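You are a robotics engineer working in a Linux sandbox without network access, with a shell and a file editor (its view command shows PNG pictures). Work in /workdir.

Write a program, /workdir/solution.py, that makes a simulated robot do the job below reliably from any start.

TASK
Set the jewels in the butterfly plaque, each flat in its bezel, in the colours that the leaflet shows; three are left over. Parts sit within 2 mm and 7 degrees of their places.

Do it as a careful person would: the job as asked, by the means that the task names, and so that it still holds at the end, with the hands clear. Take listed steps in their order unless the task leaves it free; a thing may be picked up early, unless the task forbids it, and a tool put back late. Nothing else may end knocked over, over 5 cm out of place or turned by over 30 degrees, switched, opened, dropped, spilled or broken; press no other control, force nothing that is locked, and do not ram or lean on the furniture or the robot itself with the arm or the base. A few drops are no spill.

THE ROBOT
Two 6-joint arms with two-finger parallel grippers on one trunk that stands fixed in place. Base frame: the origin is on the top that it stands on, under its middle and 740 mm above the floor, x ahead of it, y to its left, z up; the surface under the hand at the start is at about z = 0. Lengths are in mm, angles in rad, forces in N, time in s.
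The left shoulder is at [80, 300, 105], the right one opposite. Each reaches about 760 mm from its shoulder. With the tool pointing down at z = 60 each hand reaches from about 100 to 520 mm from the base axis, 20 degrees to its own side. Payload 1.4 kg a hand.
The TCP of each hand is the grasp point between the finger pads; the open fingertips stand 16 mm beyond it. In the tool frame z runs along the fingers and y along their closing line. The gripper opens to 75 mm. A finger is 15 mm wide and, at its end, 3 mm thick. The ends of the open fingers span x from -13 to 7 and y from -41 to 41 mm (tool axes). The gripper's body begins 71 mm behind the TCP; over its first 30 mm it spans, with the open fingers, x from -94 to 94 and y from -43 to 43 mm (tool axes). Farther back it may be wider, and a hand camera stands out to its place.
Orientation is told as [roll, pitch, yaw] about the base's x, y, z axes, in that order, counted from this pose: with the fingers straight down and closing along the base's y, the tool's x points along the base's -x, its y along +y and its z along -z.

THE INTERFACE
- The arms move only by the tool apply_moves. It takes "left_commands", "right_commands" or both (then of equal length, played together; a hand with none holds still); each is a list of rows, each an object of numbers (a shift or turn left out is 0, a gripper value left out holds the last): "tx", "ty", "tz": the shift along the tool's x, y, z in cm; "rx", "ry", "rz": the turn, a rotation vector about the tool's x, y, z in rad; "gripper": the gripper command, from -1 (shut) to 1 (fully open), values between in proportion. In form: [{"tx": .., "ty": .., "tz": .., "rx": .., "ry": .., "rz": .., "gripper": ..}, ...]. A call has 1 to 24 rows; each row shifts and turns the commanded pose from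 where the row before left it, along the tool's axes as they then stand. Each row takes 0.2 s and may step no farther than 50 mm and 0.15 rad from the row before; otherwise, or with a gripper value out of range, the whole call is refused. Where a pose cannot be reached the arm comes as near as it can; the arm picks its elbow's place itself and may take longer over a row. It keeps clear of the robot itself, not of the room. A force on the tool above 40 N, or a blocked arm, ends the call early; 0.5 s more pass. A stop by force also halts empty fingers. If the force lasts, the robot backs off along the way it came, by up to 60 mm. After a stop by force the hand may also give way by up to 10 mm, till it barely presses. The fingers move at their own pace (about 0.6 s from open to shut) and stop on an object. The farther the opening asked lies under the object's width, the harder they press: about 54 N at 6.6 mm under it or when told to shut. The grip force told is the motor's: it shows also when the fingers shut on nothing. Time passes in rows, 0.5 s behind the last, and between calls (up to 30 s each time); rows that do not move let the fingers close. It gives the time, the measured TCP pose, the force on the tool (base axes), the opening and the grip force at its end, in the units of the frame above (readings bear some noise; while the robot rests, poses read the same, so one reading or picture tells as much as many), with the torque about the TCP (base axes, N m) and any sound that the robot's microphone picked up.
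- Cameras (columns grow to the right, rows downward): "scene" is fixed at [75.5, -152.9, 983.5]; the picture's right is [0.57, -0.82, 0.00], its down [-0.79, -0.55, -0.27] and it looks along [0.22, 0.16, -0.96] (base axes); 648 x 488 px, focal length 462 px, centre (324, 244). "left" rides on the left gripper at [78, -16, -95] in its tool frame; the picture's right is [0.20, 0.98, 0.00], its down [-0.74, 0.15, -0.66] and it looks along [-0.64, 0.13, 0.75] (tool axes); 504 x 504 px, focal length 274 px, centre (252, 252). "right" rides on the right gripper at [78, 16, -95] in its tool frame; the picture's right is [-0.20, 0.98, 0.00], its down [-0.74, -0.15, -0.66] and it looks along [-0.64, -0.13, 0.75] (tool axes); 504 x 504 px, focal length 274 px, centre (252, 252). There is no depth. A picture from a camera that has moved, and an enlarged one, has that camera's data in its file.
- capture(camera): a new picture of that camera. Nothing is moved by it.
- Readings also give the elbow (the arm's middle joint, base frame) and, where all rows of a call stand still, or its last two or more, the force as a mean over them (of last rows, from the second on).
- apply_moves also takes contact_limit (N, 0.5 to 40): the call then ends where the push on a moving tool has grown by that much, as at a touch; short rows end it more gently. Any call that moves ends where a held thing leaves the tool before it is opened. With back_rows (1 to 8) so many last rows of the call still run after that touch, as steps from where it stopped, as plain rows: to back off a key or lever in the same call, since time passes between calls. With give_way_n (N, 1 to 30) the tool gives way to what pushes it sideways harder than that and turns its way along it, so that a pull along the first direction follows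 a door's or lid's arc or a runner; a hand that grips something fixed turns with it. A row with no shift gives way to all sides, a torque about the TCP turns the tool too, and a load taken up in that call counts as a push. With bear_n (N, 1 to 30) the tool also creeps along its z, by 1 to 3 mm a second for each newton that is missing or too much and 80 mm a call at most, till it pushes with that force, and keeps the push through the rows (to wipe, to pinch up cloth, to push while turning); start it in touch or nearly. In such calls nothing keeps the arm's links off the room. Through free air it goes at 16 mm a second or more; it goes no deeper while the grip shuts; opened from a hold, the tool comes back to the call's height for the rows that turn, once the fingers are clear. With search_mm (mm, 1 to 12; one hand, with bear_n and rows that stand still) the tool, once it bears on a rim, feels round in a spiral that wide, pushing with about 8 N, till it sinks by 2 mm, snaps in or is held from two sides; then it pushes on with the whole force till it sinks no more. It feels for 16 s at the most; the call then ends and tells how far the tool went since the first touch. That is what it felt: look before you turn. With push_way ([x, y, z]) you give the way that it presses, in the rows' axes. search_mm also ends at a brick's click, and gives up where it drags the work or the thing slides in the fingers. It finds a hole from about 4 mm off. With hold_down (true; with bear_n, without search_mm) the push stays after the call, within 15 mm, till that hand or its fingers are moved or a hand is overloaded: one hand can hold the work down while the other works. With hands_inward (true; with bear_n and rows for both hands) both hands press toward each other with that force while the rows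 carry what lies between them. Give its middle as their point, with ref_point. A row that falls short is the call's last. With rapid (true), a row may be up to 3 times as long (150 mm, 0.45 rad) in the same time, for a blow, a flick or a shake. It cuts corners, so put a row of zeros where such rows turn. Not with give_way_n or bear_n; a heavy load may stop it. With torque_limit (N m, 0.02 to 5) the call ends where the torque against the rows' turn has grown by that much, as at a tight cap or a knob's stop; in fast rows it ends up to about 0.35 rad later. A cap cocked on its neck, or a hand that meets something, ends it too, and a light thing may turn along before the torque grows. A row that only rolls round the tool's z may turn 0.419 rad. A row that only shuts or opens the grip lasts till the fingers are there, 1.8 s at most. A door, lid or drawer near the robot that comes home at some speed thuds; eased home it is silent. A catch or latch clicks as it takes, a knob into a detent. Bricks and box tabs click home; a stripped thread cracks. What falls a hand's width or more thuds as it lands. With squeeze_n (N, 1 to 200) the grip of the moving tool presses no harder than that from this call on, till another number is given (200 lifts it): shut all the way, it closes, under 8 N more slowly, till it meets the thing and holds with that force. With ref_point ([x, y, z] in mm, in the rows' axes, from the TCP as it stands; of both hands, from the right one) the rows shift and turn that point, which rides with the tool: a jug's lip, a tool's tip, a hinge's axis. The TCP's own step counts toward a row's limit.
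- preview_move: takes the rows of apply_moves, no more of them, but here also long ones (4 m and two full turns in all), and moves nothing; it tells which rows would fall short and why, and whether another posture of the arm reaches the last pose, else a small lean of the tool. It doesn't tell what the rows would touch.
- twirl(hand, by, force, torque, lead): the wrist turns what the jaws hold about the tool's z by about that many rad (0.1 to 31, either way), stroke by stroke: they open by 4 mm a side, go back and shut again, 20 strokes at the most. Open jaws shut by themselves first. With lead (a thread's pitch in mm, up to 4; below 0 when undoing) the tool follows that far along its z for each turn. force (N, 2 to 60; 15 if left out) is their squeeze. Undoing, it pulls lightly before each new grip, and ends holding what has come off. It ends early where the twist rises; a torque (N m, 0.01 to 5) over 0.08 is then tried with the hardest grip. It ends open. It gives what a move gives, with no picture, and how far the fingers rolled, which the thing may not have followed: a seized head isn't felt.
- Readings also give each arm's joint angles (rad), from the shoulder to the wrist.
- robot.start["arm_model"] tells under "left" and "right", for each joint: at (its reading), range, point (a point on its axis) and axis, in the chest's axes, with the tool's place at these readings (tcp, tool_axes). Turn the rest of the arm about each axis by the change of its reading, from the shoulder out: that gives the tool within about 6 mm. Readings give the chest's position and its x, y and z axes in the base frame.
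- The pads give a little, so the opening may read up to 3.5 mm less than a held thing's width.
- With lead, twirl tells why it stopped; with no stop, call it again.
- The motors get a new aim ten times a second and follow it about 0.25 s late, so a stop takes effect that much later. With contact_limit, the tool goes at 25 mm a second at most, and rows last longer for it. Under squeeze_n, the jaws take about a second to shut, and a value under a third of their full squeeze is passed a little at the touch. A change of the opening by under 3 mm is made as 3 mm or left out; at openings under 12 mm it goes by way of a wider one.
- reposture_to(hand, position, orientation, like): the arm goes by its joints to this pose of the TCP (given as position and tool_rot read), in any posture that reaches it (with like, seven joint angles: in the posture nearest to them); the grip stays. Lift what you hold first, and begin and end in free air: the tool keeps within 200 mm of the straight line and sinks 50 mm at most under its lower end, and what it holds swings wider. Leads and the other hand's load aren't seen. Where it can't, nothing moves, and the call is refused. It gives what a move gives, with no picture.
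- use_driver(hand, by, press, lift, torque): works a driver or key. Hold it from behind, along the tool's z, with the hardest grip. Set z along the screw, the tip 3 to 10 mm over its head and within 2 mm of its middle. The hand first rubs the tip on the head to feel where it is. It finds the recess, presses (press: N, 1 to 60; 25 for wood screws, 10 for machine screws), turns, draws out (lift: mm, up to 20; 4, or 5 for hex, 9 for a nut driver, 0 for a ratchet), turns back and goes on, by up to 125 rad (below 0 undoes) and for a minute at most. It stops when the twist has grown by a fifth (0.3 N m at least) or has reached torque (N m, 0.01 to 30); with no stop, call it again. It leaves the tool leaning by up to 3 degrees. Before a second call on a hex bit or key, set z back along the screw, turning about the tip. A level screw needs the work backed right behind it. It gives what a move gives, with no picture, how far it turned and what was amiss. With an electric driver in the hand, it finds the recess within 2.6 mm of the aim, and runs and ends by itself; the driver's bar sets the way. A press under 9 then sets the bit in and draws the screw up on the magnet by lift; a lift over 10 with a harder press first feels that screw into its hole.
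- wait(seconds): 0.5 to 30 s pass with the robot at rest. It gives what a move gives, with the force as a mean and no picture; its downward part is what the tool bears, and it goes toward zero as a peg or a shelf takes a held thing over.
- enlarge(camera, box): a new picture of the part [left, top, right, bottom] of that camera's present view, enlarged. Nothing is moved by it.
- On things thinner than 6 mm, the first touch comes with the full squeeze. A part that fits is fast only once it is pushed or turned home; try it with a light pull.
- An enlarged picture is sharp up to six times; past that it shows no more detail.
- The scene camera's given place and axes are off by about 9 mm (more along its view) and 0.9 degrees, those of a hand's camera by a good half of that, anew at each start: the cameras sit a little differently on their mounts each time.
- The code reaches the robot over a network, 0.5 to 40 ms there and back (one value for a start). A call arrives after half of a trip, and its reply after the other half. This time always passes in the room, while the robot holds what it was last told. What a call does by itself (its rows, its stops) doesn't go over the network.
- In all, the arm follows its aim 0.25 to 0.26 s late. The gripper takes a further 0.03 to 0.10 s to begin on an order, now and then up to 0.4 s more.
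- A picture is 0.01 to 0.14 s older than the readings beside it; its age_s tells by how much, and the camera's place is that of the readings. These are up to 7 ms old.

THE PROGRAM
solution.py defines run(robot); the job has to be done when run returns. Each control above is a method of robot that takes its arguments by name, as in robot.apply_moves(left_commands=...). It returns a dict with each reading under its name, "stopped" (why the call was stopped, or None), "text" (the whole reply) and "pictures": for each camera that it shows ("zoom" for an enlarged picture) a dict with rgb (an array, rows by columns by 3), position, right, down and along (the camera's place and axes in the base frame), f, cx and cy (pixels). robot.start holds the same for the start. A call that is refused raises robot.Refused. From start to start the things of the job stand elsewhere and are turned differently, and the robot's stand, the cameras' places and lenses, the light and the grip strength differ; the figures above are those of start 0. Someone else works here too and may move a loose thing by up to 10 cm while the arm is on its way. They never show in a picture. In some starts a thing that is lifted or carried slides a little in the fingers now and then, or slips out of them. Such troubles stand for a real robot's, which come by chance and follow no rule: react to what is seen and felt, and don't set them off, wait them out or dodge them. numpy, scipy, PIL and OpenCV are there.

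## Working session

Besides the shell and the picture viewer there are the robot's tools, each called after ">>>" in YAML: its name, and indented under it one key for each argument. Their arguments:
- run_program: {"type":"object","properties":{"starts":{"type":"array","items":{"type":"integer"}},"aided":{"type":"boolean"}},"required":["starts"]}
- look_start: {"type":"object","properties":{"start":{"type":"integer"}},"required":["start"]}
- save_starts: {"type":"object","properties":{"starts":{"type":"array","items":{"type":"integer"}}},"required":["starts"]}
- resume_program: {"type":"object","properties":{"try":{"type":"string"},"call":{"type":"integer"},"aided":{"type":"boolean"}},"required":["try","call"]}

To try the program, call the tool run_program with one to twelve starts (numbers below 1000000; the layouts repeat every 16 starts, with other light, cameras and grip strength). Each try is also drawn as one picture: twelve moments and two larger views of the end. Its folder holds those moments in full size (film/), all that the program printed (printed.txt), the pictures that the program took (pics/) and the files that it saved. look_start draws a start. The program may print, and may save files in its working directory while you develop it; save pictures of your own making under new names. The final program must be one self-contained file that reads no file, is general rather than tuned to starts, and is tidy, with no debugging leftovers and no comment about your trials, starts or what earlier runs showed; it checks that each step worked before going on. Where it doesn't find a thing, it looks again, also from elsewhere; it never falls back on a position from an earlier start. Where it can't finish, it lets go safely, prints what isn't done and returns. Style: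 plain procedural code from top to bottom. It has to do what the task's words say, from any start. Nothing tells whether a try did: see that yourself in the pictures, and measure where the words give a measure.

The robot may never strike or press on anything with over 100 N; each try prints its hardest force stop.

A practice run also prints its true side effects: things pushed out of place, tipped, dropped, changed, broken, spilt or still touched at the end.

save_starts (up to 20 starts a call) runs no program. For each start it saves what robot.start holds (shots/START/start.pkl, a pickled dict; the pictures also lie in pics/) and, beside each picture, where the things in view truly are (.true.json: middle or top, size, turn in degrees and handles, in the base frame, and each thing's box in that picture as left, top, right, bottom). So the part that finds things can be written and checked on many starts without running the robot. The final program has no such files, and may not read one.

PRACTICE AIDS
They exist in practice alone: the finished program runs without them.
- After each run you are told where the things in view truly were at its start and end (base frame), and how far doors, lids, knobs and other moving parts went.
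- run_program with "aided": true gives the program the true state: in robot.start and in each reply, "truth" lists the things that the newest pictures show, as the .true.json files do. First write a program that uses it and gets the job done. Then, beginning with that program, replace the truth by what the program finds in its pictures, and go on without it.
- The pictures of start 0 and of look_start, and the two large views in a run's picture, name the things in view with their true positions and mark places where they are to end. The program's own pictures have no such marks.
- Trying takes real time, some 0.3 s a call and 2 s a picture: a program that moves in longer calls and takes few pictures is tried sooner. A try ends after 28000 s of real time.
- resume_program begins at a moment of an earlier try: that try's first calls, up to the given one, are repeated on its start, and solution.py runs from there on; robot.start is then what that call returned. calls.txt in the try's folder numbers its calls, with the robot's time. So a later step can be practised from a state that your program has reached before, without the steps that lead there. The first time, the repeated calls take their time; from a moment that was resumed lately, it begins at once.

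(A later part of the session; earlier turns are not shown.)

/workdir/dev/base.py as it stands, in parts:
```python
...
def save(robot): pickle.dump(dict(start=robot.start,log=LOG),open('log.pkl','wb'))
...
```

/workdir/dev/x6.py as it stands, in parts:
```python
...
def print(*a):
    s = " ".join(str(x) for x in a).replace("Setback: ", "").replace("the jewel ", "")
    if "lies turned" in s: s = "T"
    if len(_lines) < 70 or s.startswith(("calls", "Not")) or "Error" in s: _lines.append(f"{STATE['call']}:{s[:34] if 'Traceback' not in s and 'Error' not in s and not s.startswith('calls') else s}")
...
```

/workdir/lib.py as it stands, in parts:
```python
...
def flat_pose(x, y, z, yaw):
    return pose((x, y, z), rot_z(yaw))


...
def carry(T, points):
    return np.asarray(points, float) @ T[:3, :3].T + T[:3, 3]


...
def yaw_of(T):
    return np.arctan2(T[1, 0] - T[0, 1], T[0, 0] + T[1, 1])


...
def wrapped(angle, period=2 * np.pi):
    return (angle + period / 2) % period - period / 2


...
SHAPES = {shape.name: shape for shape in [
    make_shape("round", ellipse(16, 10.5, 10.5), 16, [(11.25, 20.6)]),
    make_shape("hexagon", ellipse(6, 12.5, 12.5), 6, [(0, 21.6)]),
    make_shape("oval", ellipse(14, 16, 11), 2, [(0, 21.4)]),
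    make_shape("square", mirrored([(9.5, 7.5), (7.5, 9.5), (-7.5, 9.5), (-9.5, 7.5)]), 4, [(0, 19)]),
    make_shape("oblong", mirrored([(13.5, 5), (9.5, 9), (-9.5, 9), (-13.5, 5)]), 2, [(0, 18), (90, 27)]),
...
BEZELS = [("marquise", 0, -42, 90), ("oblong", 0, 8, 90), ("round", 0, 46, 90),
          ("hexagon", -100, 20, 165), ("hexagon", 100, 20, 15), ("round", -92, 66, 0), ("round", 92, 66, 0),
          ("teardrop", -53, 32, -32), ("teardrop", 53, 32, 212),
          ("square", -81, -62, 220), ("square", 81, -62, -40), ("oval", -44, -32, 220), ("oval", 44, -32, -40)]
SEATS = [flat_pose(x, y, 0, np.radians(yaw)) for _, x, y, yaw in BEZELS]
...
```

View /workdir/runs/029_start214/film.png

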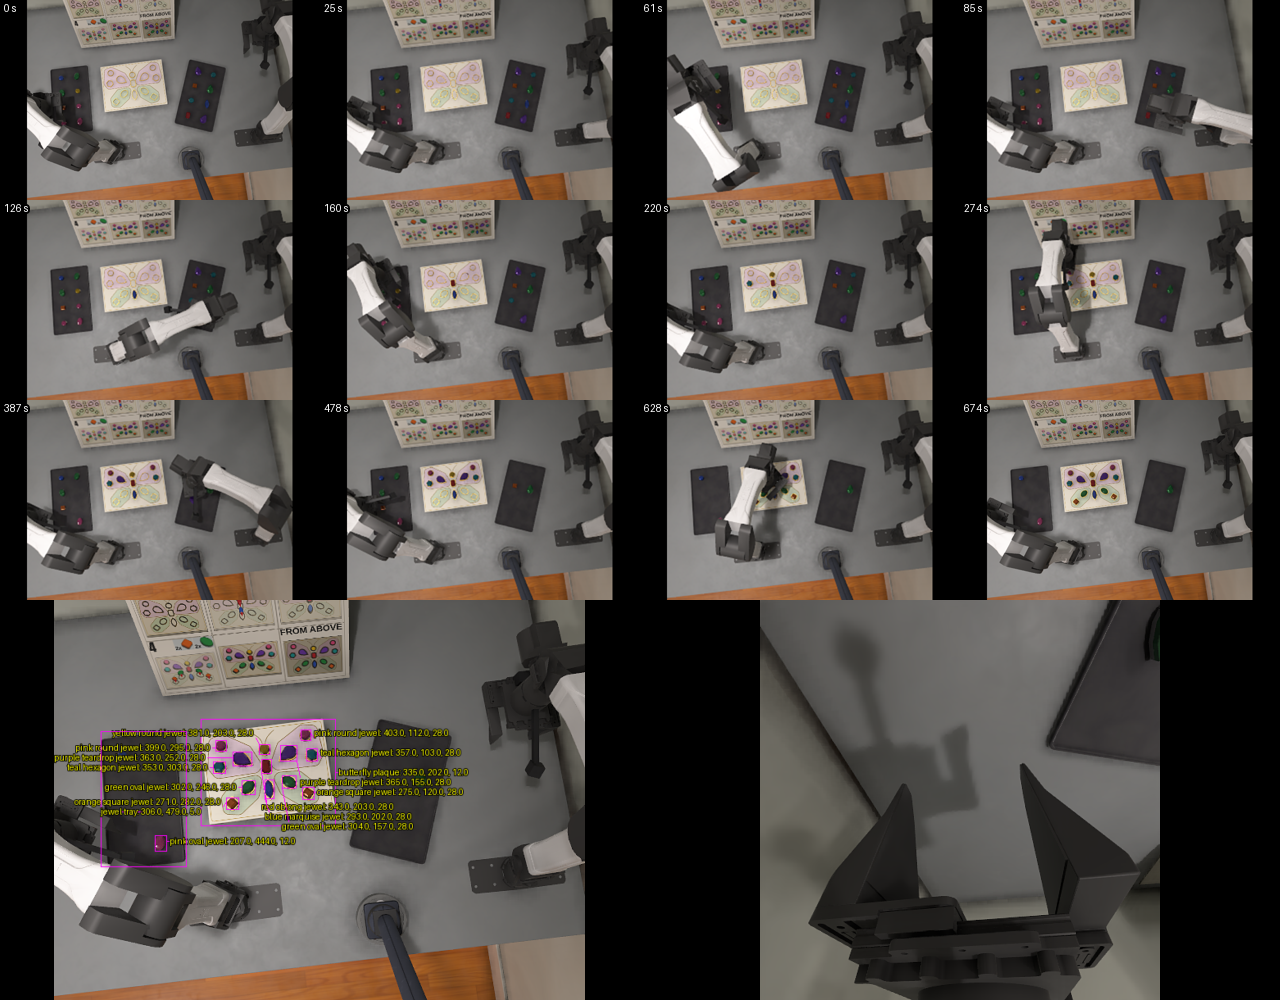

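```bash
cd /workdir/dev; cat > m29.py <<'E'
import sys; sys.path.insert(0,'..')
from lib import *
names="round oblong marquise teardrop round hexagon oval square teardrop round hexagon oval square".split()
D={208:"329 122 -17;342 166 -107;332 129 73;317 82 73;384 136 -164;260 212 -39;239 170 88;277 103 23;233 85 -67;291 163 -49;436 158 6;431 112 59;362 78 -57;389 40 34",
209:"336 9 85;290 13 -27;328 10 175;377 6 -5;310 60 -63;262 -77 -5;307 -89 70;364 -38 -55;404 84 -45;303 -37 53;278 107 -94;324 110 100;372 50 45;390 -77 -55",
210:"225 43 -179;226 -3 -44;226 35 92;224 85 92;177 13 34;135 -25 -111;326 26 -13;268 76 41;305 107 -49;274 16 149;318 -21 2;126 21 136;180 74 -39;142 103 142",
211:"240 63 -84;285 67 -39;247 64 6;197 59 6;273 18 128;296 161 -84;250 164 81;203 104 -44;170 137 135;263 114 -116;314 -22 73;269 -35 51;212 16 -125;185 -24 56",
212:"297 0 -14;308 44 -59;299 8 77;288 -41 76;352 17 -162;224 86 -36;204 43 92;248 -21 27;361 -79 37;257 40 -46;402 43 144;399 -4 61;332 -41 -54;204 -41 27",
213:"255 -28 2;254 19 -21;255 -19 -88;256 -70 92;303 3 -146;161 35 -66;155 -11 46;212 -61 -138;338 -87 52;206 0 -30;345 40 2;355 -5 17;300 -58 -38;175 -92 42",
214:"335 202 -89;381 203 -44;343 203 -179;293 202 1;365 155 123;399 295 -67;353 303 76;302 246 -49;271 282 -139;363 252 -121;403 112 -44;357 103 46;304 157 51;275 120 -39",
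215:"224 -10 18;209 34 -49;221 -2 -72;236 -50 108;168 3 -14;116 24 -50;122 -22 3;191 -54 -122;320 -44 68;260 33 -130;290 81 108;313 40 33;275 -27 -22;166 -94 58",
216:"294 226 -10;302 271 -123;296 234 -100;286 185 80;251 264 -42;215 307 -33;199 264 155;245 202 30;203 179 -60;347 246 -158;396 275 -78;396 229 65;332 187 -50;363 151 -50",
217:"324 -2 -167;335 -47 -54;327 -10 103;315 39 103;284 -41 45;429 -45 13;426 2 0;359 40 -127;388 77 -127;378 -19 161;250 -87 126;231 -44 88;274 19 -27;231 40 153",
218:"212 4 179;210 -42 -114;211 -4 89;213 45 89;259 -26 147;302 -64 43;311 -19 44;256 34 39;294 63 -52;163 -24 30;118 -60 -24;112 -14 -107;168 37 -41;132 67 139",
219:"320 106 -161;334 62 -71;322 98 109;306 145 109;376 94 167;429 73 -26;421 119 64;351 150 59;377 190 -121;283 63 51;254 14 -116;232 55 94;267 122 -21;223 139 -21"}
for n,s in D.items():
    a=np.array([r.split() for r in s.split(';')],float);P=flat_pose(a[0,0],a[0,1],0,np.radians(a[0,2]));used=[];d=[];t=[]
    for k,(nm,r) in enumerate(zip(names,a[1:])):
        sh=SHAPES[nm];c=[(np.linalg.norm(carry(P@SEATS[i],sh.middle)[:2]-r[:2]),i) for i,b in enumerate(BEZELS) if b[0]==nm]
        e,i=min(c);used.append(i);d.append(e);t.append(abs(np.degrees(wrapped(np.radians(r[2])-yaw_of(P@SEATS[i]),2*np.pi/sh.folds))))
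    print(n,'bezels',len(set(used)),'yellow at head',used[0]==2,'worst mm %.1f deg %.1f'%(max(d),max(t)))
E
python m29.py; cd ..; python - <<'E'
from PIL import Image
ims=[Image.open(f'runs/029_start{n}/film.png').crop((54,600,585,1000)).resize((425,320)) for n in range(208,220)]
import glob
ims=[Image.open(sorted(glob.glob(f'runs/029_start{n}/film/*.png'))[-1]).convert('RGB').resize((486,366)) for n in range(208,220)]
W=Image.new('RGB',(486*4,366*3))
for k,im in enumerate(ims): W.paste(im,(486*(k%4),366*(k//4)))
W.save('tmp/ends29.png')
E
```

```text
208 bezels 13 yellow at head True worst mm 1.5 deg 1.0
209 bezels 13 yellow at head True worst mm 1.2 deg 1.0
210 bezels 13 yellow at head True worst mm 1.4 deg 1.0
211 bezels 13 yellow at head True worst mm 1.8 deg 1.0
212 bezels 13 yellow at head True worst mm 1.6 deg 1.0
213 bezels 13 yellow at head True worst mm 1.4 deg 1.0
214 bezels 13 yellow at head True worst mm 1.0 deg 0.5
215 bezels 13 yellow at head True worst mm 1.1 deg 0.5
216 bezels 13 yellow at head True worst mm 0.9 deg 0.5
217 bezels 13 yellow at head True worst mm 1.2 deg 2.0
218 bezels 13 yellow at head True worst mm 1.6 deg 1.0
219 bezels 13 yellow at head True worst mm 1.2 deg 0.0
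```

View /workdir/tmp/ends29.png

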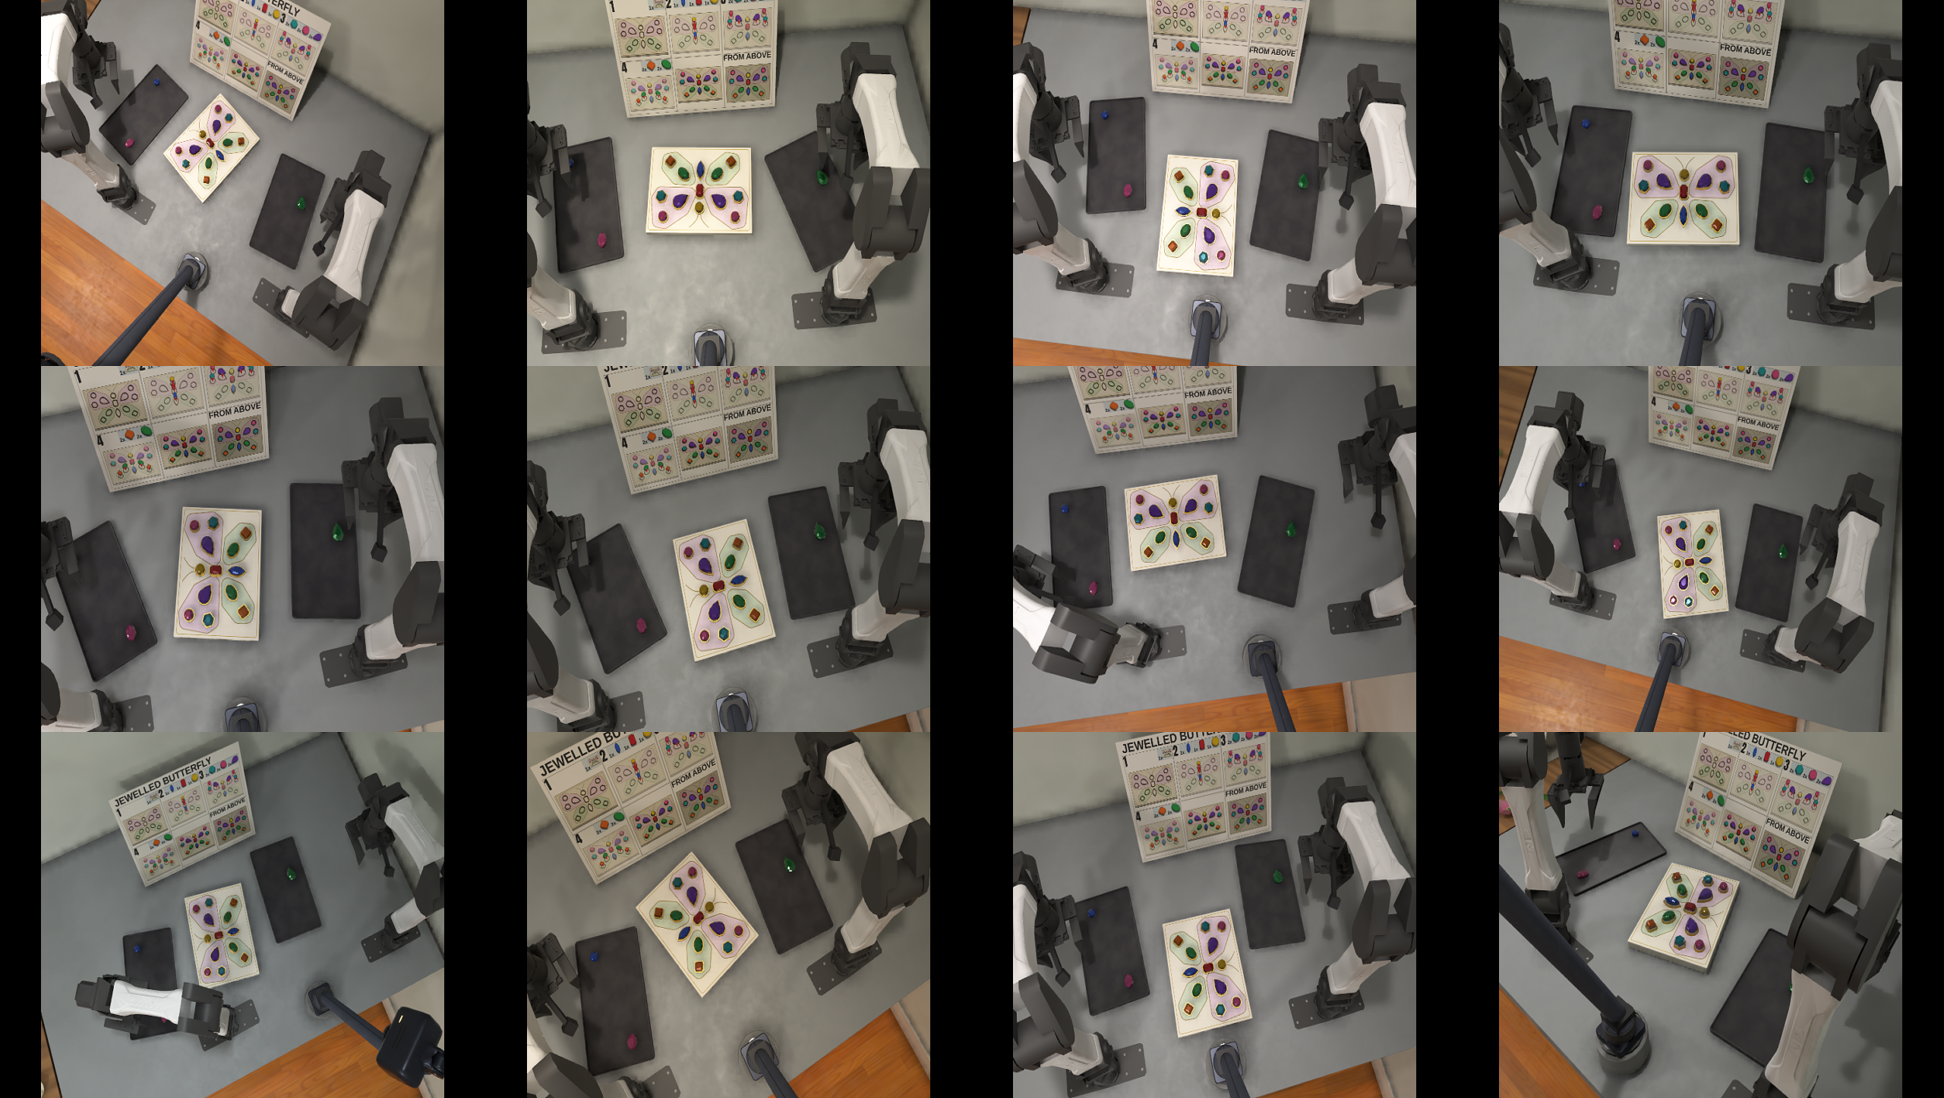

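```bash
cd /workdir; md5sum solution.py; python - <<'E'
from PIL import Image
import glob
W=Image.new('RGB',(486*4,366*3))
for r,n in enumerate((209,217,219)):
    f=sorted(glob.glob(f'runs/029_start{n}/film/*.png')); print(n,[x.split('/')[-1] for x in f[:7]])
    for c,k in enumerate((0,2,3,4)):
        im=Image.open(f[k]).convert('RGB'); w,h=im.size
        im=im.crop((int(w*.08),int(h*.15),int(w*.92),int(h*.99))).resize((486,366)).point(lambda v:255*(v/255)**0.6)
        W.paste(im,(486*c,366*r))
W.save('tmp/moved29.png')
E
```

```text
ca1b0f84c0713e681ef00dc253aa4d46  solution.py
209 ['00_0s.png', '01_28s.png', '02_60s.png', '03_83s.png', '04_129s.png', '05_162s.png', '06_225s.png']
217 ['00_0s.png', '01_28s.png', '02_60s.png', '03_83s.png', '04_123s.png', '05_156s.png', '06_222s.png']
219 ['00_0s.png', '01_28s.png', '02_59s.png', '03_86s.png', '04_111s.png', '05_141s.png', '06_196s.png']
```

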